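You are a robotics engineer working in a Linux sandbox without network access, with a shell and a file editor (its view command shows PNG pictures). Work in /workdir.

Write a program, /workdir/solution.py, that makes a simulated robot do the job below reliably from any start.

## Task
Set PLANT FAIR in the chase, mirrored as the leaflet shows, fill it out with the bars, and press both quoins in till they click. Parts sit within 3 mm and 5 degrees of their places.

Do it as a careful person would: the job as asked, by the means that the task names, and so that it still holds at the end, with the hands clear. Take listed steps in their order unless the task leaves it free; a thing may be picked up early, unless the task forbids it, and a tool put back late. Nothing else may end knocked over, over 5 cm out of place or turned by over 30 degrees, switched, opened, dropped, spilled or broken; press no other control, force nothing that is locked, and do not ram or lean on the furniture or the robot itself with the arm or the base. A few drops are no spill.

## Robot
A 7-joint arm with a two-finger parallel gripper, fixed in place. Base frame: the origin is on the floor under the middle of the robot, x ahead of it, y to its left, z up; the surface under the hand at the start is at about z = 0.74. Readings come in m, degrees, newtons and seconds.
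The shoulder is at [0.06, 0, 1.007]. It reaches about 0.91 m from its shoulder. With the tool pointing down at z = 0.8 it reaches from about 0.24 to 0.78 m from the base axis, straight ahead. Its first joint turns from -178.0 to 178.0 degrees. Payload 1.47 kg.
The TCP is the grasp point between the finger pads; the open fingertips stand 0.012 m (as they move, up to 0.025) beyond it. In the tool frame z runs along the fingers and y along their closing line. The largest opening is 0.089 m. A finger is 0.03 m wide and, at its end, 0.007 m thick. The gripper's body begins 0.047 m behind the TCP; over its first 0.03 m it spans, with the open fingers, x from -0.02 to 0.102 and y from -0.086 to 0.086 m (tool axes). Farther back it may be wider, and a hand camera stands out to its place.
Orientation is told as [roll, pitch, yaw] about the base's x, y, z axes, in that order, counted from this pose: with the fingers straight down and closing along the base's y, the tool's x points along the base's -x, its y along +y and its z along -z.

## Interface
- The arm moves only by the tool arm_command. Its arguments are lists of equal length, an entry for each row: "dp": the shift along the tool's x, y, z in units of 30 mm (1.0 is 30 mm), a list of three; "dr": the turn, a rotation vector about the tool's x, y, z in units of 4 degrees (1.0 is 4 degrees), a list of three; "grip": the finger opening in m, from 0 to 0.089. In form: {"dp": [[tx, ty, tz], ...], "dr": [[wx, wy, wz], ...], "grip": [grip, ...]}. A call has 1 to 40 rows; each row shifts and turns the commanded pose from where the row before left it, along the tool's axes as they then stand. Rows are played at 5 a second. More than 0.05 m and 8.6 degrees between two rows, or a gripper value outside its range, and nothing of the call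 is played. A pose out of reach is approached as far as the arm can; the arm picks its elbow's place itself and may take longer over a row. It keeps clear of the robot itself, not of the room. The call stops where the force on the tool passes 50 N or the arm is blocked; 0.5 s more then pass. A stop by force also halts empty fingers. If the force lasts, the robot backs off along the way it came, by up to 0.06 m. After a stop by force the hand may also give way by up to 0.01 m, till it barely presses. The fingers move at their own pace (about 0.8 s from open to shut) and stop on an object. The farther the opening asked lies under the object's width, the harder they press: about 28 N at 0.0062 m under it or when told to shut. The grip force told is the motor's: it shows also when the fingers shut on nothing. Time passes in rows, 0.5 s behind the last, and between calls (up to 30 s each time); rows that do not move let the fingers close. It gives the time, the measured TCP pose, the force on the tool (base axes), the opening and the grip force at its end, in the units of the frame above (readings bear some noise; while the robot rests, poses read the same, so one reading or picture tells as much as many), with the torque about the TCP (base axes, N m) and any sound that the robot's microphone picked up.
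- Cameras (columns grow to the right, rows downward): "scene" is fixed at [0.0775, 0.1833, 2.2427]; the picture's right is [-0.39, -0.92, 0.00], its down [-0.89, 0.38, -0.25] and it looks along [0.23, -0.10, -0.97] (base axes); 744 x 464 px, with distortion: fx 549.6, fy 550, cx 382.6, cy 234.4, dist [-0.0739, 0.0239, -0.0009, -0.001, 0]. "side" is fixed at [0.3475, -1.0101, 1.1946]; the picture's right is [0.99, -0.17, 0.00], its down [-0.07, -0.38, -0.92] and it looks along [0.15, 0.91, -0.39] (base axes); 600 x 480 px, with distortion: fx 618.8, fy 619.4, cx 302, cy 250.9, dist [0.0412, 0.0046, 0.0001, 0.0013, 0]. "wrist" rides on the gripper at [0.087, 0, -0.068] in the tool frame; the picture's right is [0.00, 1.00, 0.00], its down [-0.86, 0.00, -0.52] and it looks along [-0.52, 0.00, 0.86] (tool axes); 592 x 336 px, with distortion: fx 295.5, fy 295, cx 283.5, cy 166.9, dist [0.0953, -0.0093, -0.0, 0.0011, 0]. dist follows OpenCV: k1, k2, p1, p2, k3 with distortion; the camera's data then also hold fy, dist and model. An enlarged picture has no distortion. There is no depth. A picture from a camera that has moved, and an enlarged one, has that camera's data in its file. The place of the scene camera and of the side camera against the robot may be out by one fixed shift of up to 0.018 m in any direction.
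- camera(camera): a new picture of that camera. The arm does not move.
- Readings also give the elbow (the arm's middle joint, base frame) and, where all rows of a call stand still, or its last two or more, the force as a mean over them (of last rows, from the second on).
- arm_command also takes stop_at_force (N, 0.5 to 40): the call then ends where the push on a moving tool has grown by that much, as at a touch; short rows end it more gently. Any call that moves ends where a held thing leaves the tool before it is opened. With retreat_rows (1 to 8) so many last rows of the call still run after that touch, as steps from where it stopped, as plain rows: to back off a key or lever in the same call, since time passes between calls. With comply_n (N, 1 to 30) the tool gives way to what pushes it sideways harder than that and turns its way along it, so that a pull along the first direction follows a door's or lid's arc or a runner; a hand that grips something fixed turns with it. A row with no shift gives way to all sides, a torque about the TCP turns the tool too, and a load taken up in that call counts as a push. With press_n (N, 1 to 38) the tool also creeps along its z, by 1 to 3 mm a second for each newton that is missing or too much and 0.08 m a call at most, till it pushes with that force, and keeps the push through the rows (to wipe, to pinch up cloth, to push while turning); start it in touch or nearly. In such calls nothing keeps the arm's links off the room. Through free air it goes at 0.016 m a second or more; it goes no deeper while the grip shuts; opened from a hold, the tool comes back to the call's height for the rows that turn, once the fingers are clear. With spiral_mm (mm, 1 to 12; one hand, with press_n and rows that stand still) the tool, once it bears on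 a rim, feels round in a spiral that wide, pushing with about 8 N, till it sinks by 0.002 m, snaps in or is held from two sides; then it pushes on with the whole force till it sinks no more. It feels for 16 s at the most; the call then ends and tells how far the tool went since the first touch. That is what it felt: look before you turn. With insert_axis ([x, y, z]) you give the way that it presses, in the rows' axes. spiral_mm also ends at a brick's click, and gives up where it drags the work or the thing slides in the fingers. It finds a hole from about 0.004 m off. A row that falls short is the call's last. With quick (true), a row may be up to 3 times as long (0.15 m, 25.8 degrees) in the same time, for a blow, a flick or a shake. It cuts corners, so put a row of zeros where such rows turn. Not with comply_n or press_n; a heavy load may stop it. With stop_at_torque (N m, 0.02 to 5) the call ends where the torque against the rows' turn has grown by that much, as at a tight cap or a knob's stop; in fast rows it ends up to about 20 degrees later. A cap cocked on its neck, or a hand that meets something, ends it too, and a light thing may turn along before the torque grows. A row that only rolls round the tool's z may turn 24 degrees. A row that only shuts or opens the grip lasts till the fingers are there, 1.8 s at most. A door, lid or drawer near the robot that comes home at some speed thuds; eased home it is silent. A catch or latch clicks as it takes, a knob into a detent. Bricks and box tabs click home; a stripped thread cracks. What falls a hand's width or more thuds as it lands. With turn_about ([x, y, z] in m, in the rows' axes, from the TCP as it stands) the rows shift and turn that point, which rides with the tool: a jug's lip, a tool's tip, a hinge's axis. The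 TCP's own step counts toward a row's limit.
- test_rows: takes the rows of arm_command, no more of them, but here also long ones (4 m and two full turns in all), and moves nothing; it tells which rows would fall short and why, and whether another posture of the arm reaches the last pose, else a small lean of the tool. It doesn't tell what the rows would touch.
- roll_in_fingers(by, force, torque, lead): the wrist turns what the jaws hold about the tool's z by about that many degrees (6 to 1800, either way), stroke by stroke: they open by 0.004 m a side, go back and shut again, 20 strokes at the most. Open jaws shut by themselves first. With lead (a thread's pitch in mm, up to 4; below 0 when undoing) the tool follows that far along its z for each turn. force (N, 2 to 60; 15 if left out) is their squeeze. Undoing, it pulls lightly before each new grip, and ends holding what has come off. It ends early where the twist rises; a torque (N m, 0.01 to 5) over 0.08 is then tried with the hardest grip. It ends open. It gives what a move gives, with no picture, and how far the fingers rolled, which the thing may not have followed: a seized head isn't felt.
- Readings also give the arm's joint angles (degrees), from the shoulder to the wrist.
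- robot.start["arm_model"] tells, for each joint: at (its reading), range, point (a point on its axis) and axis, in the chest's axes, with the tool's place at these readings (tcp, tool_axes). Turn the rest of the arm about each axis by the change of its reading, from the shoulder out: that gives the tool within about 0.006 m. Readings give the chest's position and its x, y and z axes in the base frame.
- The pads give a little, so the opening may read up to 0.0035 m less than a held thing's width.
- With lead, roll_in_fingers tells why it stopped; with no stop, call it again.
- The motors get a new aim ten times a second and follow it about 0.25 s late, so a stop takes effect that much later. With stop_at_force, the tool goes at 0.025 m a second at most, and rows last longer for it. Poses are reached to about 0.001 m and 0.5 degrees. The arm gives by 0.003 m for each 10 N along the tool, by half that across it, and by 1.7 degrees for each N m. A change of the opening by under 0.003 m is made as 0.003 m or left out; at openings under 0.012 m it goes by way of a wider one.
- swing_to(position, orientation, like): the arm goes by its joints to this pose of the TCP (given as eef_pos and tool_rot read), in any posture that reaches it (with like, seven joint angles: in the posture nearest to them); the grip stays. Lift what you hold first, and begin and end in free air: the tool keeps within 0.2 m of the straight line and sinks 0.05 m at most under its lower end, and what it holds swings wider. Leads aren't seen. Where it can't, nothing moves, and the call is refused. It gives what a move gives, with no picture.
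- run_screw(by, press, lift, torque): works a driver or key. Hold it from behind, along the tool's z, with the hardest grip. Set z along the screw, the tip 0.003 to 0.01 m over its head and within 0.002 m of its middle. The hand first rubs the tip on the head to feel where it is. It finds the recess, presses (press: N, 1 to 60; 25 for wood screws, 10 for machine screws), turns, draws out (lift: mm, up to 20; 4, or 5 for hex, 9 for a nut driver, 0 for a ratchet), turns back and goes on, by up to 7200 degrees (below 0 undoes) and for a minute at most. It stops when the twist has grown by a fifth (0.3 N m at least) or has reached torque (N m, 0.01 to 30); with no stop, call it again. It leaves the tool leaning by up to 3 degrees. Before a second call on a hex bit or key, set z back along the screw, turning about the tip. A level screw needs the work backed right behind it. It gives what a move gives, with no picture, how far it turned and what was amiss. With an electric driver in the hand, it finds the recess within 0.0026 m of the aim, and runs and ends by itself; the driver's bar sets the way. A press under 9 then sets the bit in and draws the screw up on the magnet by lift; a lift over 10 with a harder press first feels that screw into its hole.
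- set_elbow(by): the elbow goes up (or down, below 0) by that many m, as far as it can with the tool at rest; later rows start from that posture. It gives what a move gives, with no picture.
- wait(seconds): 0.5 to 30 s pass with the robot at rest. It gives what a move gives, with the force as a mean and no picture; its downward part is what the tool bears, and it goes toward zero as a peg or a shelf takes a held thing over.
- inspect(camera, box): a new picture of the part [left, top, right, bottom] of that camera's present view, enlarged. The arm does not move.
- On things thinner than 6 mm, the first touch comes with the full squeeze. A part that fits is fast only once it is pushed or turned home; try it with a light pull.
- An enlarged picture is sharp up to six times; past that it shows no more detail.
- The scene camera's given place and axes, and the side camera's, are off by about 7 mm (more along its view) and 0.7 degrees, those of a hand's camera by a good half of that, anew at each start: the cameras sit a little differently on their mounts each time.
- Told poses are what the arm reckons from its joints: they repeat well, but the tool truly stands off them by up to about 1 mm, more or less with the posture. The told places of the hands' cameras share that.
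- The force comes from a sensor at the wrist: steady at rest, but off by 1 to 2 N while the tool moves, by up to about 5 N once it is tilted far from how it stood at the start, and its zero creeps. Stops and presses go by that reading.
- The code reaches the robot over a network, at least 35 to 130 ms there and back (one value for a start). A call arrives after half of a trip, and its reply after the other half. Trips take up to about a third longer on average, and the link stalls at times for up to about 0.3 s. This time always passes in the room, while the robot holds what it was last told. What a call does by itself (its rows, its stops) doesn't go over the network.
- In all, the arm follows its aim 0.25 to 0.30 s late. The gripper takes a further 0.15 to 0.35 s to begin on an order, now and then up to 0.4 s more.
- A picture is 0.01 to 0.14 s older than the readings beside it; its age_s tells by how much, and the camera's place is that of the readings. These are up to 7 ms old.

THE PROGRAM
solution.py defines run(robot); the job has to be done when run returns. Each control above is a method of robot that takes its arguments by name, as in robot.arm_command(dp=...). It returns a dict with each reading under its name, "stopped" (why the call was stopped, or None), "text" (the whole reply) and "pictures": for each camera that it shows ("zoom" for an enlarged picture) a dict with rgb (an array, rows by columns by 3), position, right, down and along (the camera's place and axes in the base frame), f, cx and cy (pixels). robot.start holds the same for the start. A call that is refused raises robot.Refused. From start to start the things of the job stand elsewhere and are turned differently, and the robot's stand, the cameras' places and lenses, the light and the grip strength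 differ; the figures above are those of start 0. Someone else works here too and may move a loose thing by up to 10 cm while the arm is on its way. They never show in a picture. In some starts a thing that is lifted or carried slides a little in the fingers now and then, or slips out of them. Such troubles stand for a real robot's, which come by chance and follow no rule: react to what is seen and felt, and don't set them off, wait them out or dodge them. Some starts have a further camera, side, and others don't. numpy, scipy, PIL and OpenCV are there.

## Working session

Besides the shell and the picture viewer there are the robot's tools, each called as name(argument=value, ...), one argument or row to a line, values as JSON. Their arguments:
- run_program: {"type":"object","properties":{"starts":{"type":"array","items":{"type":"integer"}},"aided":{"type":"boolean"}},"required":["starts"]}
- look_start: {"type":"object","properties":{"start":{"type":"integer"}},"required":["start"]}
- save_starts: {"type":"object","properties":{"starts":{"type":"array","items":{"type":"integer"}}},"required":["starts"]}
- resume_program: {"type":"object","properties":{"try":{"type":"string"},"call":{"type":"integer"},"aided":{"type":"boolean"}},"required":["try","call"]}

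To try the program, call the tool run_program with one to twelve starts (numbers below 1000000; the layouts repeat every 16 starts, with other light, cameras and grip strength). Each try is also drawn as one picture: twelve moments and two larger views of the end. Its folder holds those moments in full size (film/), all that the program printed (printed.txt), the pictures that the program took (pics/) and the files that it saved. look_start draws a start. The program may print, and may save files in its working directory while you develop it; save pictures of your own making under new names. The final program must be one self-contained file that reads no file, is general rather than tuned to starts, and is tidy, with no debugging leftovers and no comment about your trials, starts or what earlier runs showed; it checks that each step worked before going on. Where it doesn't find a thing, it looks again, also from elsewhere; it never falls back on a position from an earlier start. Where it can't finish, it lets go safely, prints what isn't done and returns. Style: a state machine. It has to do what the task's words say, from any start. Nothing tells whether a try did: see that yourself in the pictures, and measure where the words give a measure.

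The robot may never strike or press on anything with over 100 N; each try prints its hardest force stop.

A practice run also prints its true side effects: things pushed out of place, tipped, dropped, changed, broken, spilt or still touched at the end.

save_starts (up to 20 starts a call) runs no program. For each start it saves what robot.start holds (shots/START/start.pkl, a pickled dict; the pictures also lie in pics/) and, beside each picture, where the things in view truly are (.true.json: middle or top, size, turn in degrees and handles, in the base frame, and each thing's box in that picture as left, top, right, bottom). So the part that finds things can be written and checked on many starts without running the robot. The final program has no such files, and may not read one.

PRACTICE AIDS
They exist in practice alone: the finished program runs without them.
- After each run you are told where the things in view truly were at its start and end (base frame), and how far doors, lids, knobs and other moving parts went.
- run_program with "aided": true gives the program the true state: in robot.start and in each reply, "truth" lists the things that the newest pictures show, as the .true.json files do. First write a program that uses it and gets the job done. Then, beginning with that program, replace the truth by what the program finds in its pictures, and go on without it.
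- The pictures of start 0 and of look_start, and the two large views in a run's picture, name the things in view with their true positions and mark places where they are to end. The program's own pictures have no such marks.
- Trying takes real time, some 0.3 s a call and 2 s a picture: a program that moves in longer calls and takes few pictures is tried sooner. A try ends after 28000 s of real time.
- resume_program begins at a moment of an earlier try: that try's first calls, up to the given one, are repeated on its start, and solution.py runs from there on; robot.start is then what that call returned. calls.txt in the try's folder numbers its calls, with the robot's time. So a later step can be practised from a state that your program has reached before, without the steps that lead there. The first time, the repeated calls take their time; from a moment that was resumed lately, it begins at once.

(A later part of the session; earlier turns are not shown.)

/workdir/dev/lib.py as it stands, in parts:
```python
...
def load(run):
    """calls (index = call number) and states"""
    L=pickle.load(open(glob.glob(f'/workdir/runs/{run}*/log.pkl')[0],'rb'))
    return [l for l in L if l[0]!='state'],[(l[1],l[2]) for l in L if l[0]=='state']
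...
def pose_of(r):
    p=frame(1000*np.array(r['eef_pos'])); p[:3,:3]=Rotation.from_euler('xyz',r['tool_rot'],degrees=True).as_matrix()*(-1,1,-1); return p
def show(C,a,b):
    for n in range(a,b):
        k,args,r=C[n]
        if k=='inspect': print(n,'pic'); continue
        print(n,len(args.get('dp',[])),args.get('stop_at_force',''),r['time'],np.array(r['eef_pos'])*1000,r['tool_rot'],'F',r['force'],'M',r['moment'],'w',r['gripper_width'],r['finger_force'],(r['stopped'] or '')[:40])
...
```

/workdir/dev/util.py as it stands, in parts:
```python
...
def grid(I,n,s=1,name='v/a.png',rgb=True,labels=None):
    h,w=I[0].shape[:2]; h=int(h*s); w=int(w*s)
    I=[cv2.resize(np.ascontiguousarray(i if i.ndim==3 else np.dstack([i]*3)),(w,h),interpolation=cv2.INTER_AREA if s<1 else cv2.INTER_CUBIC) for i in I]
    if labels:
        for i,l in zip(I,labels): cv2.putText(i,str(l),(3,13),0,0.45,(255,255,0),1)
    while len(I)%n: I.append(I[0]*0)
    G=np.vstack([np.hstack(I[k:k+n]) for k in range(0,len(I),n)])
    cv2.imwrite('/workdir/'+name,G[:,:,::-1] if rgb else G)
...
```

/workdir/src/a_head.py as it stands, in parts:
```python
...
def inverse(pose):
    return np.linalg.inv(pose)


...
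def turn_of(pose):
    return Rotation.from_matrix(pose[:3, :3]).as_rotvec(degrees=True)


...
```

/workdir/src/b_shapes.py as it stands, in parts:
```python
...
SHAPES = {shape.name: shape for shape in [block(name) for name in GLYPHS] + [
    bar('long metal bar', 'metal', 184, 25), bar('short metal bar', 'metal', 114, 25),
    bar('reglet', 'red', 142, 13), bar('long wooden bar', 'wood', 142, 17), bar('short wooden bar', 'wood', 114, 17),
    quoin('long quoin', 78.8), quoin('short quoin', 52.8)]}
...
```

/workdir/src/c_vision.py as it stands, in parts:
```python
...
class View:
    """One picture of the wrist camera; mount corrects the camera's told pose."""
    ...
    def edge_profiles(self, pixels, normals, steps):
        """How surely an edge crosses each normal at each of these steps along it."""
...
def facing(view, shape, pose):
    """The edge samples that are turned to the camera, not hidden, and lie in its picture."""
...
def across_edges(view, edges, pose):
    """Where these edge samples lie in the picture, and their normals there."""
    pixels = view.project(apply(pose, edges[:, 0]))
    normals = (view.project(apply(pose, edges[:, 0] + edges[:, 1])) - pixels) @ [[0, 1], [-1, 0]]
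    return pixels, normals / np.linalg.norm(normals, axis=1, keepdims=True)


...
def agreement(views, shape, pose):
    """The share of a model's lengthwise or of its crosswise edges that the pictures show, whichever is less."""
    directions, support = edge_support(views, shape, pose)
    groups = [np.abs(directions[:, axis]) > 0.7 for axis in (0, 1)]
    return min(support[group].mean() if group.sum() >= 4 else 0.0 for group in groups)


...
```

```bash
cd /workdir; for s in 22; do echo == $s; grep -v -E "resect|^# choose|  held|  gripped|  down True|  at |  check| set " runs/020_start$s/trace.txt | grep -v -E "  seen 0\.[789]|  grip (39|40|41|2[345]|1[0-9])" | cut -c1-200 | head -150; done
```

```text
== 22
cal [ 3.21 -1.12  1.72 -0.37 -0.02  0.05] [605.48 -58.81 748.1 ] 0.11 0.13
cal [ 3.16 -0.64  1.61 -0.29 -0.    0.05] [605.69 -58.92 748.1 ] 0.1 0.22
stock 23 AAEFILNPRTfflllrsss [(array([ 207.25, -520.75]), array([62.23, 58.69])), (array([206.25, 518.25]), array([57.28, 53.74])), (array([ 249. , -178.5]), array([8.94, 6.71])), (array([ 355. , -686
long metal bar fetch [816.88 -32.21 771.52  40.7   28.81  24.78] 36.6 6.41
  aside [640.   -60.   771.52  40.68  28.82  24.77] [ 386.32 -556.09  740.28] [ -0.08   0.01 -19.46]
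# relocate call 62 t 100.0
  locate True 3 [('None', 11.3, 4125, 0), ('[-90   0   0]', 9.95, 4096, 0), ('[-90   0   0]', 9.95, 4096, 0)] 0.81
  located None [-219.8  -496.81   -8.1 ] 160.25 0.0
INJECT 152.54
SETBACK a part has slipped out of the fingers
# recover call 78 t 129.1
# relocate call 81 t 134.2
  locate True 3 [('None', 10.14, 3890, 0), ('[-90   0   0]', 7.14, 2944, 0), ('[-90   0   0]', 7.07, 2944, 0)] 0.64
  locate False 6 [('None', 10.14, 3890, 0), ('None', 9.78, 4023, 4), ('[-90   0   0]', 9.48, 4002, 22)] 0.64
  located None [  -3.43 -133.53   16.1 ] 61.64 0.0
  aside [440.   -48.   768.2    0.     0.08  -0.12] [ 344.4  -315.93  747.44] [ -0.34  -0.52 -47.9 ]
# relocate call 98 t 165.7
  locate True 3 [('None', 11.36, 4077, 0), ('[-90   0   0]', 10.43, 4331, 0), ('[-90   0   0]', 10.42, 4331, 0)] 0.86
  located None [-259.7 -258.2   -8.1] 131.93 0.0
  push True [-0.54 -0.43 -0.2 ] [-3.3, -0.6, 1.3]
INJECT 15.86
SETBACK a part has slipped out of the fingers
# recover call 140 t 238.1
# relocate call 143 t 243.2
  locate True 3 [('None', 8.55, 3240, 0), ('[-90   0   0]', 6.8, 2690, 0), ('[-90   0   0]', 6.78, 2690, 0)] 0.64
  locate False 6 [('None', 8.96, 3269, 9), ('None', 8.55, 3240, 0), ('[-90   0   0]', 8.01, 3205, 90)] 0.87
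  located None [-10.3   43.85   6.57] 177.56 8.61
short metal bar fetch [531.41  -1.65 781.97  -0.73   8.58   0.66] 36.6 2.5
  aside [640.   -27.   767.61  -0.     0.     0.  ] [ 629.76 -291.38  740.49] [  0.13  -0.03 152.7 ]
# relocate call 160 t 275.8
  locate True 3 [('None', 7.02, 2341, 0), ('[-90   0   0]', 6.31, 2644, 0), ('[-90   0   0]', 6.29, 2644, 0)] 0.86
  located None [  23.64 -232.02   -8.1 ] 152.45 0.0
  push True [ 0.41 -0.25  0.2 ] [-0.7, -0.7, 0.3]
T fetch [770.05  21.53 770.37 -15.46  21.2   -5.86] 53.6 6.37
  grip 42.0 41.6 [-0.64 -0.4   0.14] [0.1, -0.7, 0.7]
  aside [640.    21.   770.37 -13.92  21.35  -5.29] [660.04 229.17 739.93] [ 0.08 -0.07 97.04]
# relocate call 203 t 353.5
  locate True 9 [('None', 4.79, 1201, 0), ('[-90   0   0]', 3.95, 1183, 0), ('[-90   0   0]', 3.76, 1114, 0)] 0.86
  located None [ 54.66 289.7   -8.1 ] 97.24 0.0
  grip 42.0 41.6 [-0.43  0.12  0.09] [-0.3, -0.1, 0.3]
  grip 42.0 41.6 [ 0.41 -0.06  0.69] [-0.4, -0.5, 0.1]
  grip 42.0 41.6 [-0.7  -0.17  0.39] [-0.5, -0.4, -0.2]
INJECT 38.11
SETBACK a part has slipped out of the fingers
# recover call 265 t 457.3
# relocate call 268 t 462.4
  locate True 20 [('[-90   0   0]', 4.24, 1185, 0), ('[90  0  0]', 4.03, 1204, 0), ('[-90   0   0]', 3.86, 1204, 0)] 0.78
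  locate False 49 [('[-90   0   0]', 4.24, 1185, 0), ('[90  0  0]', 4.03, 1204, 0), ('[-90   0   0]', 3.86, 1204, 0)] 0.78
  located [-90   0   0] [ 23.25 -31.75   0.  ] 6.88 0.0
A fetch [576.62  -9.21 775.73  16.09   0.     0.  ] 35.3 2.5
  aside [600.   -27.   767.63   0.     0.     0.  ] [ 595.66 -271.5   740.46] [ -0.39   0.09 -27.1 ]
# relocate call 285 t 503.1
  locate True 14 [('[-90   0   0]', 4.67, 1062, 0), ('[90  0  0]', 4.27, 1080, 0), ('[90  0  0]', 4.08, 1011, 0)] 0.92
  located [-90   0   0] [ -11.   -211.38   -8.1 ] -27.47 0.0
A turn [599.47 -28.15 769.18 -89.32  -0.24  20.  ] 53.6 5.18
  grip 42.0 41.6 [ 0.66  0.14 -0.27] [-0.4, -0.7, 0.7]
# relocate call 300 t 533.9
  locate True 12 [('None', 6.01, 1359, 0), ('[-90   0   0]', 4.47, 1358, 0), ('[-90   0   0]', 4.42, 1339, 0)] 0.94
  located None [  -8.87 -205.94   -8.1 ] -27.34 0.0
  grip 42.3 41.6 [0.19 0.25 0.39] [-0.8, -0.7, 0.6]
  grip 42.0 41.6 [ 0.26  0.21 -1.21] [-0.9, -0.7, 3.2]
P fetch [725.5   28.88 770.12   0.35  12.     0.07] 39.6 5.07
  grip 0.0 27.6 [ 0.6  -0.04  0.35] [-0.9, -0.6, 0.5]
SETBACK the fingers missed the P
# recover call 355 t 632.0
# relocate call 358 t 637.1
  locate True 10 [('None', 4.86, 1196, 0), ('[-90   0   0]', 4.14, 1155, 0), ('[-90   0   0]', 4.08, 1138, 0)] 0.85
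  located None [ 92.14 356.23  -8.1 ] 17.42 0.0
  grip 42.0 41.6 [-0.15 -0.16 -0.01] [-1.0, -0.4, 0.6]
INJECT 1.59
SETBACK a part has slipped out of the fingers
# recover call 374 t 670.3
# relocate call 377 t 675.4
  locate True 9 [('None', 4.49, 1026, 0), ('None', 4.32, 944, 0), ('[-90   0   0]', 3.65, 1037, 0)] 0.85
  located None [ 21.28 -63.65   0.  ] -6.2 0.0
   !! stopped in row 2: the force on the tool passed its limit at 50 N (the readings are from after the stop); the commanded pose is now the measured one
  grip 37.2 41.6 [ 0.66 -1.09 -1.61] [-0.6, -1.0, 1.7]
SETBACK the fingers missed the P
# recover call 388 t 697.4
# relocate call 391 t 702.6
  locate True 10 [('None', 4.55, 1077, 0), ('None', 4.26, 965, 0), ('[-90   0   0]', 3.81, 1086, 0)] 0.84
  located None [ 22.38 -63.77   0.  ] -5.38 0.0
  grip 37.2 41.6 [ 0.04 -0.18 -2.01] [-1.0, -0.4, 3.7]
SETBACK the fingers missed the P
# recover call 402 t 724.9
# relocate call 405 t 729.7
  locate True 11 [('None', 4.52, 1037, 0), ('[-90   0   0]', 3.69, 1049, 0), ('[-90   0   0]', 3.6, 1028, 0)] 0.85
  located None [ 22.61 -64.34   0.  ] -5.92 0.0
  grip 37.2 41.6 [ 0.29 -0.9  -2.01] [-1.4, -1.1, 3.7]
SETBACK the fingers missed the P
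# recover call 416 t 753.3
# relocate call 419 t 758.2
  locate True 10 [('None', 4.42, 1038, 0), ('[-90   0   0]', 3.52, 1031, 0), ('[-90   0   0]', 3.5, 1051, 0)] 0.84
  located None [ 22.51 -64.49   0.  ] -4.22 0.0
  grip 37.2 41.6 [ 0.47  0.48 -2.01] [-1.4, 0.0, 3.9]
SETBACK the fingers missed the P
# recover call 430 t 782.1
# relocate call 433 t 786.8
  locate True 11 [('None', 4.47, 1034, 0), ('None', 4.17, 920, 0), ('[-90   0   0]', 3.63, 1045, 0)] 0.85
  located None [ 22.23 -64.41   0.  ] -4.14 0.0
  grip 37.2 41.6 [ 0.01 -0.06 -1.91] [-0.2, 0.0, 3.0]
SETBACK the fingers missed the P
# recover call 444 t 809.0
# relocate call 447 t 813.7
  locate True 11 [('None', 4.32, 1043, 0), ('None', 4.07, 930, 0), ('[-90   0   0]', 3.69, 1056, 0)] 0.82
  located None [ 22.13 -64.82   0.  ] -4.56 0.0
  grip 37.2 41.6 [ 1.12  0.23 -1.91] [0.0, -0.6, 2.6]
SETBACK the fingers missed the P
# recover call 458 t 837.3
# relocate call 461 t 842.2
  locate True 8 [('None', 4.52, 1056, 0), ('[-90   0   0]', 3.76, 1076, 0), ('[-90   0   0]', 3.71, 1057, 0)] 0.84
  located None [ 21.75 -65.3    0.  ] -5.71 0.0
SETBACK a part has slipped out of the fingers
# recover call 474 t 866.9
# relocate call 477 t 872.0
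  locate True 8 [('None', 4.35, 1090, 0), ('[-90   0   0]', 3.91, 1097, 0), ('[-90   0   0]', 3.87, 1077, 0)] 0.81
  located None [ 20.31 -67.2    0.  ] -0.58 0.0
  grip 37.2 41.6 [-0.5  -0.6  -2.11] [-0.1, 0.2, 3.5]
SETBACK the fingers missed the P
# recover call 488 t 893.7
# relocate call 491 t 898.6
  locate True 12 [('None', 4.76, 1095, 0), ('[-90   0   0]', 4.04, 1104, 0), ('[-90   0   0]', 4.0, 1086, 0)] 0.87
  located None [ 20.74 -66.96   0.  ] -1.47 0.0
  push True [-0.39  0.57 -0.4 ] [-3.2, 0.3, 1.0]
  grip 42.3 41.6 [-0.18  0.25  0.29] [-0.7, -0.3, 0.5]
  grip 42.0 41.6 [-0.41  0.53 -0.21] [-0.6, -0.6, 0.2]
  grip 42.0 41.6 [ 0.66  0.1  -0.31] [-1.3, -0.1, 2.7]
INJECT 89.34
SETBACK a part has slipped out of the fingers
# recover call 602 t 1083.1
# relocate call 605 t 1088.2
  locate True 17 [('[-90   0   0]', 2.28, 674, 0), ('[90  0  0]', 2.26, 657, 0), ('[-90   0   0]', 1.97, 723, 0)] 0.69
  locate False 47 [('[90  0  0]', 3.48, 938, 2), ('[-90   0   0]', 3.47, 957, 1), ('[90  0  0]', 3.07, 957, 12)] 0.9
  located [90  0  0] [-20.3   88.59  16.98] 4.63 1.57
I fetch [526.1    3.33 791.61  91.3   -0.15   1.56] 53.6 2.5
  grip 42.0 41.6 [-0.35 -0.14 -0.  ] [-1.2, -0.2, 0.5]
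  aside [520.    15.   766.49  90.     0.     0.  ] [562.68 132.95 740.21] [-0.32  0.16 15.2 ]
# relocate call 622 t 1124.6
  locate True 11 [('[-90   0   0]', 4.09, 906, 0), ('[90  0  0]', 3.89, 824, 0), ('[90  0  0]', 3.55, 906, 0)] 0.97
  located [-90   0   0] [-42.67 191.94  -8.1 ] -164.74 0.0
I turn [520.04  16.37 769.18  88.89  -0.39 -20.  ] 53.6 5.18
  grip 42.0 41.6 [-0.18  0.08 -0.92] [-1.0, -0.6, 0.2]
# relocate call 637 t 1157.5
  locate True 11 [('None', 3.32, 758, 0), ('None', 3.21, 740, 0), ('[-90   0   0]', 2.78, 715, 0)] 0.83
  located None [-43.59 193.96  -8.1 ] -165.04 0.0
  grip 42.3 41.6 [0.52 0.3  0.19] [-1.1, -0.3, 0.1]
  grip 42.0 41.6 [ 0.52  0.46 -0.11] [-0.9, -0.1, 0.1]
  grip 42.0 41.6 [-0.1  -0.26 -0.01] [-1.0, -0.2, 0.4]
INJECT 72.83
SETBACK a part has slipped out of the fingers
```

```bash
cd /workdir; cat > dev/t20.py <<'EOF'
exec(open('/workdir/dev/lib.py').read())
C,S=load('020_start22')
show(C,374,392)
for n,s in S:
    if 374<s['call']<392: print(n,s['call'],s['grasp'] and (s['grasp'][0],s['grasp'][4][:3,3]))
ims=[C[n][2]['pictures']['zoom']['rgb'] for n in range(377,402) if C[n][0]=='inspect'][:4]
print([i.shape for i in ims])
grid([cv2.resize(i,None,fx=1,fy=1) for i in ims],2) if False else None
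import inspect as I; print(I.getsource(grid))
EOF
python3 dev/t20.py; grep -n -A14 "INJECT 1.59" runs/020_start22/trace.txt | cut -c1-200; tail -30 runs/020_start21/trace.txt | cut -c1-200
```

```text
374 5  670.3 [ 629.5 -123.7  835.9] [0.0, 0.0, -89.8] F [-0.8, -0.3, 0.6] M [0.03, -0.14, -0.02] w 0.0 23.4 the held thing left the tool
375 5  671.9 [ 629.5 -123.7  835.9] [0.0, 0.0, -89.8] F [-0.9, -0.3, 0.5] M [0.02, -0.15, -0.02] w 0.0 22.9 
376 5  674.2 [ 629.5 -123.7  835.9] [0.0, 0.0, -89.8] F [-0.9, -0.3, 0.5] M [0.03, -0.15, -0.02] w 0.0532 0.0 
377 3  675.4 [ 629.2 -123.4  868.3] [0.1, 0.0, -89.8] F [-0.7, -0.5, 0.2] M [0.06, -0.13, -0.02] w 0.0532 0.1 
378 3  676.6 [ 626.5 -122.9  950.7] [0.1, 0.0, -89.8] F [-0.7, -0.5, 0.1] M [0.06, -0.11, -0.03] w 0.0887 0.1 
379 0  679.5 [ 534.    44.9 1059.2] [0.2, -0.2, -176.7] F [-0.7, -0.5, 0.3] M [0.06, -0.11, -0.03] w 0.0887 0.0 
380 7  681.4 [ 534.5   44.5 1058.5] [18.8, 20.1, -173.4] F [-0.7, -0.6, 0.3] M [0.09, -0.09, 0.04] w 0.0887 0.1 
381 pic
382 0  683.4 [ 533.5 -163.5 1058.1] [-19.3, 20.0, 173.3] F [-1.2, -0.1, 0.3] M [-0.01, -0.13, -0.07] w 0.0887 0.0 
383 pic
384 5  688.5 [ 533.8 -162.5 1059.5] [0.0, -0.2, 176.5] F [-1.0, -0.6, 1.0] M [0.07, -0.15, -0.02] w 0.0541 0.1 
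385 0  691.2 [ 626.9 -125.4  950.3] [0.0, 0.0, 83.6] F [-0.6, -0.6, 0.8] M [0.08, -0.1, -0.03] w 0.0541 0.1 
386 6  693.0 [ 626.3 -124.9  822.2] [0.0, 0.0, 84.2] F [-1.0, -0.4, 0.6] M [0.05, -0.17, -0.03] w 0.0541 0.2 
387 11 4.0 695.8 [ 627.2 -125.6  789.1] [0.0, 0.1, 83.7] F [-0.9, -0.3, 0.6] M [0.03, -0.15, -0.02] w 0.0541 0.0 
388 5  697.4 [ 627.8 -126.   791.8] [0.0, -0.1, 83.8] F [-0.6, -1.0, 1.7] M [0.09, -0.05, -0.04] w 0.0372 28.2 stopped in row 2: the force on the tool 
389 5  698.9 [ 628.  -126.   791.9] [0.0, -0.1, 83.9] F [-0.5, -0.6, 0.8] M [0.1, -0.09, -0.02] w 0.0372 27.2 
390 5  701.3 [ 628.  -126.   791.9] [0.0, -0.1, 83.9] F [-0.6, -0.7, 0.7] M [0.11, -0.1, -0.03] w 0.0532 0.1 
391 3  702.6 [ 627.2 -126.   823.7] [-0.2, 0.0, 83.8] F [-0.6, -0.4, 0.3] M [0.05, -0.11, -0.03] w 0.0532 0.1 
relocate 377 ('set', array([ 0.  , -2.7 , 35.99]))
choose 383 ('set', array([ 0.  , -2.7 , 35.99]))
pick 383 ('set', array([ 0.  , -2.7 , 42.09]))
recover 388 ('set', array([ 0.  , -2.7 , 42.09]))
relocate 391 ('set', array([ 0.  , -2.7 , 42.09]))
[(335, 592, 3), (335, 592, 3), (335, 592, 3), (335, 592, 3)]
def grid(I,n,s=1,name='v/a.png',rgb=True,labels=None):
    h,w=I[0].shape[:2]; h=int(h*s); w=int(w*s)
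    I=[cv2.resize(np.ascontiguousarray(i if i.ndim==3 else np.dstack([i]*3)),(w,h),interpolation=cv2.INTER_AREA if s<1 else cv2.INTER_CUBIC) for i in I]
    if labels:
        for i,l in zip(I,labels): cv2.putText(i,str(l),(3,13),0,0.45,(255,255,0),1)
    while len(I)%n: I.append(I[0]*0)
    G=np.vstack([np.hstack(I[k:k+n]) for k in range(0,len(I),n)])
    cv2.imwrite('/workdir/'+name,G[:,:,::-1] if rgb else G)

173:INJECT 1.59
174-SETBACK a part has slipped out of the fingers
175-# recover call 374 t 670.3
176-# relocate call 377 t 675.4
177-  locate True 9 [('None', 4.49, 1026, 0), ('None', 4.32, 944, 0), ('[-90   0   0]', 3.65, 1037, 0)] 0.85
178-  located None [ 21.28 -63.65   0.  ] -6.2 0.0
179-# choose call 383 t 683.4
180-P set [580.46 -12.46 790.19 -83.74   0.     0.  ] 53.6 18.1
181-   !! stopped in row 2: the force on the tool passed its limit at 50 N (the readings are from after the stop); the commanded pose is now the measured one
182-  grip 37.2 41.6 [ 0.66 -1.09 -1.61] [-0.6, -1.0, 1.7]
183-SETBACK the fingers missed the P
184-# recover call 388 t 697.4
185-# relocate call 391 t 702.6
186-  locate True 10 [('None', 4.55, 1077, 0), ('None', 4.26, 965, 0), ('[-90   0   0]', 3.81, 1086, 0)] 0.84
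187-  located None [ 22.38 -63.77   0.  ] -5.38 0.0
  resect 0.8
  resect 0.83
  resect 0.91
  resect 0.89
cal [ 5.54  0.22 -0.96 -0.37  0.   -0.17] [605.4  -10.15 748.  ] 0.3 0.18
  resect 0.79
  resect 0.84
  resect 0.9
  resect 0.9
  resect 0.91
  resect 0.83
  resect 0.88
cal [ 5.29  0.82 -0.88 -0.3   0.05 -0.15] [605.3  -10.18 748.  ] 0.26 0.29
stock 21 AAEFILNPRTfflllrsss [(array([ 205., -522.]), array([62.23, 59.4 ])), (array([207.25, 516.25]), array([58.69, 55.15]))]
# choose call 49 t 72.2
long metal bar set [ 702.68  -32.92  768.01 -152.2     0.      0.  ] 36.6 3.0
  seen 0.98 [1.38 0.91 0.  ] 0.18
  grip 25.2 24.6 [-0.45 -0.27  0.21] [-0.5, -0.1, 0.2]
  gripped 0.55 0.88 [-0.87 -0.19  0.  ]
  held 0.6 0.63 0.85 [-0.18 -0.7  -2.51] [ 0.    1.86 -0.  ] 24.8
  held 0.6 0.75 0.76 [ 2.08 -0.56  8.74] [-0.   -6.57 -0.  ] 24.8
  down False 5.7 [-18.36   0.15  18.81] [0.1  0.03 0.03] [0.0, -0.1, -1.0]
  down False 5.7 [-18.56  -0.88  18.26] [ 0.   -0.17  0.14] [-0.3, 0.4, -0.2]
  down False 5.7 [-17.37   1.48  18.24] [ 0.   -0.07  0.24] [0.0, 0.0, -0.7]
  down False 5.7 [-19.04   1.08  17.94] [-0.   -0.07 -0.26] [0.1, -0.2, -1.1]
  down False 5.7 [-17.45  -1.09  17.66] [-0.   -0.17 -0.26] [-0.3, 0.1, -0.6]
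  down False 5.7 [-19.65  -1.59  18.41] [-0.1   0.43  0.25] [-0.2, -0.2, -1.1]
  down False 5.7 [-16.87   1.18  17.44] [ 0.   -0.07  0.24] [-0.5, -0.5, -1.3]
# finish call 76 t 118.2
```

```bash
cd /workdir; cat > dev/t20.py <<'EOF'
exec(open('/workdir/dev/lib.py').read())
C,S=load('020_start21')
show(C,49,80)
print([(n,s['call']) for n,s in S])
ns=[n for n in range(50,70) if C[n][0]=='inspect']
print(ns)
grid([C[n][2]['pictures']['zoom']['rgb'] for n in ns],2,1.3)
EOF
python3 dev/t20.py; ls runs/020_start21 runs/020_start21/film
```

```text
49 pic
50 5  73.9 [ 533.5 -114.1 1059.2] [0.0, 0.2, 176.7] F [0.1, 0.0, -0.5] M [0.01, 0.0, -0.01] w 0.0888 0.1 
51 0  75.4 [ 549.4 -310.4  949.7] [-0.2, -0.2, 147.7] F [0.0, -0.6, -0.5] M [0.08, 0.02, 0.01] w 0.0888 0.0 
52 6  77.2 [ 602.6 -342.9  952.5] [0.5, 26.2, 147.9] F [0.3, 0.0, -0.3] M [-0.01, 0.03, -0.01] w 0.0888 0.2 
53 pic
54 4  78.8 [ 550.4 -309.8  952.6] [-0.2, 0.2, 147.7] F [-0.4, -0.2, 0.1] M [0.04, -0.04, 0.01] w 0.0368 0.1 
55 0  82.5 [ 546.6 -313.9  950. ] [-0.1, 0.0, -4.8] F [0.3, -0.1, -0.6] M [0.01, 0.04, -0.01] w 0.0368 0.0 
56 8  84.7 [ 651.2 -381.5  800.3] [0.3, -0.1, -5.2] F [0.1, 0.1, 0.1] M [-0.01, 0.02, -0.01] w 0.0368 0.0 
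57 11 4.0 87.6 [ 651.7 -381.6  767.6] [-0.2, -0.1, -4.7] F [0.1, 0.1, -0.2] M [0.0, 0.01, 0.0] w 0.0368 0.0 
58 5  89.6 [ 651.7 -381.5  767.8] [-0.2, -0.1, -4.7] F [-0.5, -0.1, 0.2] M [0.03, -0.11, 0.02] w 0.0252 27.4 
59 pic
60 4  91.3 [ 651.7 -382.   809.2] [-0.2, 0.0, -4.7] F [0.0, -0.1, -1.8] M [0.01, 0.03, -0.01] w 0.0248 28.1 
61 24  96.7 [644.4 -25.2 808.8] [-0.2, -0.2, 90.2] F [0.1, 0.0, -1.4] M [-0.03, 0.03, 0.0] w 0.0248 28.1 
62 pic
63 4  98.3 [643.2 -24.6 795.3] [-0.1, 6.9, 90.2] F [0.0, -0.1, -1.4] M [-0.01, 0.0, 0.0] w 0.0248 27.9 
64 11 3 100.0 [643.2 -24.6 787.8] [-0.1, 6.5, 90.3] F [0.0, -0.1, -1.0] M [0.03, 0.0, 0.0] w 0.0248 28.0 stopped in row 6: the force on the tool 
65 3  101.3 [642.7 -25.5 794.9] [-0.2, 6.6, 90.3] F [-0.2, 0.1, -1.3] M [-0.02, -0.04, 0.0] w 0.0248 27.6 
66 11 3 103.0 [643.  -25.7 787.2] [-0.2, 6.3, 90.4] F [-0.3, 0.4, -0.2] M [0.07, -0.01, 0.01] w 0.0248 28.5 stopped in row 6: the force on the tool 
67 3  104.3 [644.1 -23.4 794.8] [-0.2, 6.9, 90.4] F [-0.4, -0.3, -1.5] M [0.03, -0.06, 0.0] w 0.0248 28.3 
68 11 3 106.1 [644.2 -23.3 787.2] [-0.2, 6.4, 90.5] F [0.0, 0.0, -0.7] M [0.06, 0.0, -0.02] w 0.0248 27.6 stopped in row 6: the force on the tool 
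69 3  107.3 [642.7 -24.8 795.1] [-0.2, 6.5, 90.0] F [-0.2, 0.0, -1.1] M [-0.01, -0.03, 0.0] w 0.0248 28.1 
70 11 3 109.1 [642.4 -23.7 786.9] [-0.2, 6.4, 90.0] F [0.1, -0.2, -1.1] M [0.02, 0.01, -0.01] w 0.0248 27.8 stopped in row 6: the force on the tool 
71 3  110.3 [644.2 -25.9 795.2] [-0.2, 6.5, 90.0] F [-0.3, 0.2, -1.5] M [-0.04, -0.03, 0.0] w 0.0248 28.4 
72 11 3 112.2 [644.  -25.9 786.6] [-0.2, 6.3, 90.0] F [-0.3, 0.1, -0.6] M [0.06, -0.03, 0.0] w 0.0248 28.2 stopped in row 7: the force on the tool 
73 3  113.5 [641.6 -26.6 794.5] [-0.3, 6.9, 90.5] F [-0.1, 0.0, -1.2] M [-0.01, -0.01, -0.01] w 0.0248 28.3 
74 11 3 115.1 [641.9 -26.2 787.5] [-0.3, 6.9, 90.5] F [-0.2, -0.2, -1.1] M [0.01, -0.03, 0.0] w 0.0248 27.8 stopped in row 5: the force on the tool 
75 3  116.4 [644.5 -22.8 794.6] [-0.2, 6.4, 90.5] F [-0.6, -0.3, -1.2] M [0.03, -0.09, 0.01] w 0.0248 27.9 
76 11 3 118.2 [644.7 -23.6 786.4] [-0.2, 6.4, 90.5] F [-0.5, -0.5, -1.3] M [0.01, -0.07, 0.02] w 0.0248 27.3 stopped in row 6: the force on the tool 
77 16 3 119.4 [645.1 -23.7 786.1] [-0.2, 6.3, 90.5] F [-0.2, -0.3, -0.7] M [0.04, -0.04, -0.01] w 0.0248 27.5 stopped in row 2: the force on the tool 
78 5  121.5 [645.1 -23.6 786.1] [-0.2, 6.3, 90.5] F [-0.3, 0.0, 0.0] M [0.0, -0.03, 0.0] w 0.0344 0.0 
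79 3  122.7 [644.2 -19.4 818.8] [-0.2, 6.3, 90.5] F [-0.2, -0.1, -0.1] M [0.01, -0.04, -0.01] w 0.0344 0.0 
[('begin', 0), ('find_chase', 1), ('calibrate', 25), ('check', 43), ('choose', 49), ('approach', 49), ('pick', 53), ('carry', 59), ('insert', 62), ('set_aside', 76), ('finish', 76)]
[53, 59, 62]
runs/020_start21:
calls.txt
film
film.png
log.pkl
pics
printed.txt
solution.py
trace.txt

runs/020_start21/film:
00_0s.png
01_11s.png
02_24s.png
03_36s.png
04_48s.png
05_66s.png
06_72s.png
07_82s.png
08_97s.png
09_109s.png
10_121s.png
11_129s.png
```

View /workdir/v/a.png

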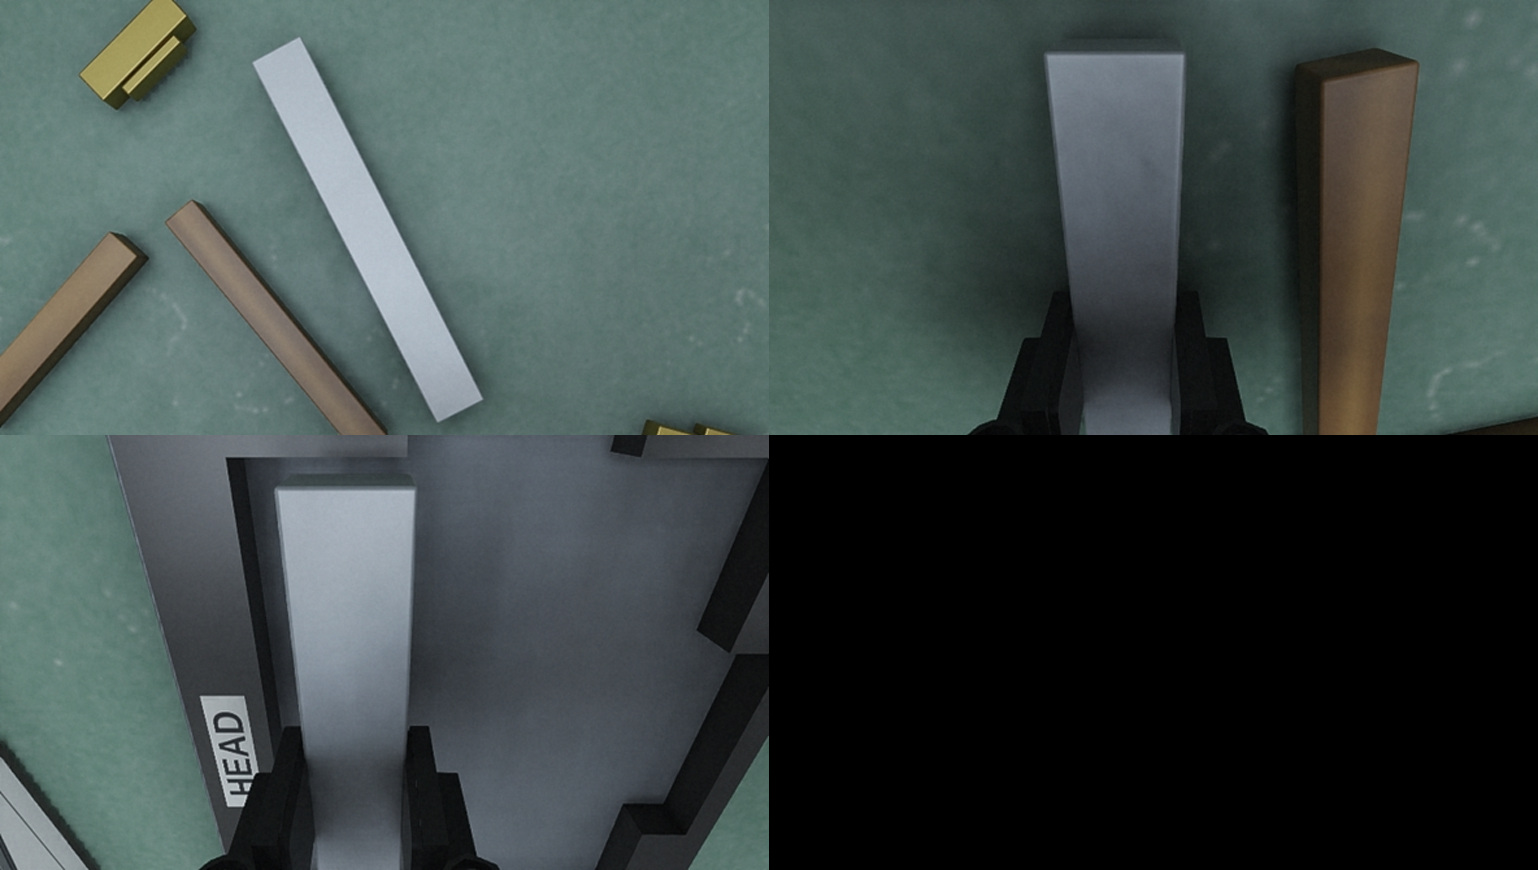

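```bash
cd /workdir; cat > dev/t21.py <<'EOF'
exec(open('/workdir/dev/lib.py').read())
rows=[]
for run in ['018_start16','018_start18','018_start19','018_start20','020_start21','020_start22','020_start23','020_start24']:
    C,S=load(run)
    for k,(n,s) in enumerate(S[:-1]):
        if n=='carry':
            a=s['call']; b=S[k+1][1]['call']
            if C[a][0]!='inspect' or C[b][0]!='inspect' or a==b: continue
            name=s['slot']; sh=SHAPES[name]
            v1,v2=View(C[a][2]['pictures']['zoom'],s['mount']),View(C[b][2]['pictures']['zoom'],s['mount'])
            p1,p2=pose_of(C[a-1][2]),pose_of(C[b-1][2]); held=s['held']
            e=facing(v1,sh,p1@held); px,nr=across_edges(v1,e,p1@held)
            st=np.arange(-16,17)*0.25
            q1=v1.edge_profiles(px,nr,st); st2=np.arange(-80,81)*0.25; q2=v2.edge_profiles(px,nr,st2)
            off=st[q1.argmax(1)]; w=q1.max(1)
            near=np.abs(st2[None]-off[:,None])<=1.0
            sup=(q2*near).max(1)
            g=[np.abs(e[:,1,ax])>0.7 for ax in (0,1)]
            d=[np.sum((sup*w)[x])/np.sum(w[x]**2) for x in g]
            rows.append((run,name,a,b,d,agreement([v1],sh,p1@held),agreement([v2],sh,p2@held),S[k+1][1]['held'],held))
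pickle.dump(rows,open('/workdir/dev/held.pkl','wb'))
print(len(rows))
for r in sorted(rows,key=lambda r:min(r[4]))[:45]:
    sl=inverse(r[8])@r[7] if r[7] is not None else np.eye(4)
    print(r[0],r[1],r[2],r[3],np.array(r[4]),round(r[5],2),round(r[6],2),sl[:3,3],turn_of(sl))
EOF
python3 dev/t21.py
```

```text
93
020_start24 A 269 272 [0.2  0.36] 0.87 0.42 [ 0.11  0.16 -4.34] [-0.09  0.    0.  ]
020_start24 T 168 171 [0.2  0.53] 0.91 0.3 [ 0. -0.  0.] [ 0. -0. -0.]
018_start19 I 345 348 [0.22 0.43] 0.91 0.4 [-0.29 -0.63 -2.79] [-1.61 -0.    0.  ]
020_start22 short metal bar 172 175 [0.93 0.23] 0.71 0.84 [0. 0. 0.] [-0.  0.  0.]
018_start18 long metal bar 69 72 [0.99 0.61] 0.9 0.86 [ 0. -0.  0.] [-0. -0. -0.]
018_start18 long wooden bar 409 412 [0.68 0.98] 0.93 0.9 [ 0. -0.  0.] [-0.  0. -0.]
020_start22 L 334 337 [0.94 0.7 ] 0.86 0.72 [-0.  0. -0.] [ 0.  0. -0.]
018_start19 short metal bar 93 96 [1.   0.71] 0.64 0.9 [-0.  0. -0.] [-0.  0. -0.]
020_start22 long wooden bar 845 848 [0.85 0.77] 0.84 0.78 [ 0. -0.  0.] [ 0. -0. -0.]
018_start19 reglet 263 266 [0.79 0.97] 0.84 0.46 [0. 0. 0.] [ 0.  0. -0.]
018_start16 I 284 287 [0.99 0.82] 0.82 0.84 [0. 0. 0.] [-0.  0.  0.]
018_start16 A 133 136 [0.91 0.82] 0.82 0.83 [0. 0. 0.] [-0.  0. -0.]
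018_start18 I 284 287 [1.01 0.83] 0.8 0.74 [ 0. -0.  0.] [-0. -0.  0.]
018_start16 reglet 223 226 [0.83 0.94] 0.86 0.91 [ 0. -0.  0.] [-0.  0. -0.]
018_start19 reglet 284 287 [0.83 0.96] 0.91 0.93 [-0.    0.34 -4.24] [ 0.  -1.4 -0. ]
018_start19 long wooden bar 490 493 [0.83 0.92] 0.93 0.9 [0. 0. 0.] [ 0. -0. -0.]
018_start16 L 151 154 [1.   0.84] 0.87 0.9 [-0. -0. -0.] [-0.  0.  0.]
018_start19 long quoin 548 551 [0.84 1.02] 0.94 0.83 [ 0. -0.  0.] [-0.  0.  0.]
018_start16 flower 374 377 [0.93 0.84] 0.9 0.87 [-0.  0.  0.] [ 0. -0. -0.]
020_start24 T 189 192 [1.   0.84] 0.87 0.79 [ 0. -0.  0.] [-0. -0. -0.]
018_start16 short metal bar 73 76 [0.9  0.84] 0.65 0.92 [ 0. -0.  0.] [-0.  0. -0.]
018_start19 short wooden bar 509 512 [0.85 0.98] 0.89 0.91 [-0. -0.  0.] [-0.  0. -0.]
020_start24 P 540 543 [0.91 0.85] 0.69 0.61 [-0. -0.  0.] [0. 0. 0.]
018_start16 F 338 341 [0.97 0.86] 0.85 0.86 [-0.  0. -0.] [-0. -0.  0.]
018_start16 short wooden bar 411 414 [0.86 0.95] 0.93 0.88 [-0. -0.  0.] [-0.  0.  0.]
018_start18 T 131 134 [1.03 0.86] 0.86 0.85 [0. 0. 0.] [ 0. -0. -0.]
018_start20 A 167 170 [0.98 0.86] 0.89 0.84 [0. 0. 0.] [ 0. -0.  0.]
020_start21 long metal bar 59 62 [0.94 0.86] 0.88 0.56 [ 2.08 -0.56  8.74] [ 0.   -6.57 -0.  ]
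020_start22 reglet 527 530 [0.86 0.98] 0.96 0.86 [ 0. -0. -0.] [-0. -0.  0.]
018_start19 T 133 136 [0.86 0.9 ] 0.85 0.84 [0. 0. 0.] [ 0. -0. -0.]
020_start22 P 503 506 [0.91 0.87] 0.66 0.61 [0. 0. 0.] [ 0.  0. -0.]
018_start19 short quoin 658 661 [0.88 0.94] 0.92 0.81 [-0. -0. -0.] [-0. -0. -0.]
020_start22 A 312 315 [1.02 0.88] 0.87 0.75 [ 0.  0. -0.] [0. 0. 0.]
018_start18 A 319 322 [1.02 0.88] 0.85 0.89 [-0. -0. -0.] [ 0.  0. -0.]
018_start19 P 243 246 [0.93 0.89] 0.82 0.83 [ 0.  0. -0.] [-0. -0.  0.]
018_start19 long metal bar 51 54 [0.9  1.07] 0.63 0.27 [-0.  0. -0.] [ 0. -0. -0.]
020_start22 long metal bar 110 113 [0.9  0.95] 0.8 0.85 [ 0. -0. -0.] [ 0.  0. -0.]
018_start20 A 325 328 [1.  0.9] 0.85 0.87 [0. 0. 0.] [-0. -0. -0.]
018_start16 short quoin 524 527 [0.9  0.91] 0.92 0.89 [0. 0. 0.] [-0. -0. -0.]
020_start22 I 649 652 [0.91 0.91] 0.79 0.79 [ 0. -0.  0.] [-0.  0. -0.]
018_start16 long wooden bar 392 395 [0.91 0.91] 0.87 0.92 [-0.  0. -0.] [-0. -0.  0.]
020_start22 short wooden bar 887 890 [0.91 0.98] 0.97 0.88 [0. 0. 0.] [-0.  0.  0.]
018_start19 F 399 402 [1.01 0.91] 0.87 0.88 [0. 0. 0.] [ 0.  0. -0.]
018_start19 A 363 366 [0.94 0.91] 0.9 0.88 [ 0.  0. -0.] [ 0. -0.  0.]
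020_start22 T 215 218 [1.01 0.92] 0.76 0.72 [0. 0. 0.] [ 0. -0. -0.]
```

```bash
cd /workdir; cat > dev/t22.py <<'EOF'
exec(open('/workdir/dev/lib.py').read())
rows=pickle.load(open('/workdir/dev/held.pkl','rb'))
ims=[];L=[]
for r in sorted(rows,key=lambda r:min(r[4]))[:6]:
    C,S=load(r[0])
    for n in r[2:4]:
        ims.append(C[n][2]['pictures']['zoom']['rgb'][:,150:450]); L.append(f'{r[0]} {r[1]} {n}')
grid(ims,4,1.1,labels=L)
EOF
python3 dev/t22.py; grep -n -B4 -A8 "held" runs/020_start24/trace.txt | grep -A16 -E "T set|A set" | cut -c1-170 | head -60
```

```text
65-T set [349.     1.64 775.89 -49.48   0.     0.  ] 53.6 12.0
66-  seen 0.96 [ 0.03 -0.27  0.  ] 0.32
67-  grip 42.0 41.6 [ 0.32  0.35 -0.31] [-0.1, -0.6, 2.4]
68-  gripped 0.71 0.91 [ 0.09 -0.35  0.  ]
69:  held 0.75 0.76 0.86 [ 0.1  -0.11 -1.92] [0.21 0.   0.  ] 42.0
70:  held 0.75 0.76 0.86 [ 0.09 -0.06 -1.88] [ 0.25 -0.    0.  ] 42.0
71-  aside [580.    21.   776.2   90.    -0.11   0.3 ] [600.61 211.41 741.91] [ 0.23 -0.16 21.  ]
72-# relocate call 177 t 314.4
73-  locate True 16 [('None', 5.46, 1232, 0), ('None', 4.76, 1249, 0), ('None', 4.35, 1081, 0)] 0.95
74-  located None [ -4.81 271.16  -8.1 ] 20.82 0.0
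75-# choose call 183 t 323.4
76-T set [580.03  21.01 775.89  89.81   0.     0.  ] 53.6 12.0
77-  grip 42.4 41.6 [-0.12  0.33 -0.41] [0.5, -0.4, -0.2]
78-  gripped 0.66 0.87 [-0.34  0.26  0.  ]
79:  held 0.7 0.71 0.81 [ 0.35 -0.27 -0.63] [ 1.27 -0.   -0.  ] 42.4
80:  held 0.7 0.7 0.81 [ 0.35 -0.3  -0.58] [ 0.94 -0.   -0.  ] 42.4
81-  down True 5.69 [-0.49 -1.3   5.9 ] [-0.    0.    0.16] [0.5, -0.5, -0.3]
82-  at [0.25 0.9  5.7 ] [-0.    0.1   0.16] [-1.6, -0.9, -0.5] False
83-  check T 0.89 0.9 0.97 [-0.43  0.4   0.  ] 0.53 -0.45 0.89
84-# choose call 203 t 361.3
85-N fetch [777.22  14.85 770.54 -60.83  18.52 -33.18] 53.6 6.65
86-  seen 0.93 [0.11 0.29 0.  ] 0.6
87-  grip 42.0 41.6 [-0.77 -0.13 -0.93] [0.8, -1.9, 0.3]
88-  aside [600.    24.   770.54 -60.18  18.9  -32.97] [613.4  240.37 740.37] [   0.14   -0.07 -126.04]
--
102-# choose call 241 t 436.3
103-N set [598.52  22.76 775.89 -60.41   0.     0.  ] 53.6 12.0
104-  grip 42.0 41.6 [ 0.11 -0.31 -0.01] [0.3, -0.5, -0.3]
--
112-A set [422.61  21.22 775.89 -65.2    0.     0.  ] 53.6 12.0
113-  seen 0.96 [-0.18  0.27  0.  ] 0.18
114-  grip 42.4 41.6 [-0.44 -0.39  0.49] [0.4, -0.4, -0.2]
115-  gripped 0.72 0.87 [-0.21 -0.45  0.  ]
116:  held 0.41 0.81 0.89 [ 0.11  0.16 -4.34] [-0.09  0.   -0.  ] 42.0
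117:  held 0.71 0.8 0.89 [ 0.11  0.06 -4.16] [ 0.16  0.   -0.  ] 42.0
118-  down True 2.31 [-1.26 -1.55  1.76] [ 0.11  0.2  -0.14] [0.5, -0.3, -0.4]
119-  at [0.44 0.55 2.46] [ 0.11  0.2  -0.14] [0.0, -0.4, -0.6] False
120-  check A 0.79 0.85 0.94 [0.41 0.07 0.  ] -0.84 -0.5 3.79
121-# choose call 283 t 512.5
122-L fetch [730.99  30.85 768.99  17.27  11.46   3.56] 53.6 5.09
123-  seen 0.95 [ 0.23 -0.39  0.  ] 0.09
124-  grip 42.0 41.6 [-0.08  0.83 -0.74] [0.9, -0.3, 0.1]
125-  aside [640.    36.   768.99  17.24  11.46   3.56] [579.12 378.   741.01] [  0.37  -0.12 143.16]
--
138-# choose call 319 t 576.5
139-L set [586.71  24.73 775.89  15.37   0.     0.  ] 53.6 12.0
```

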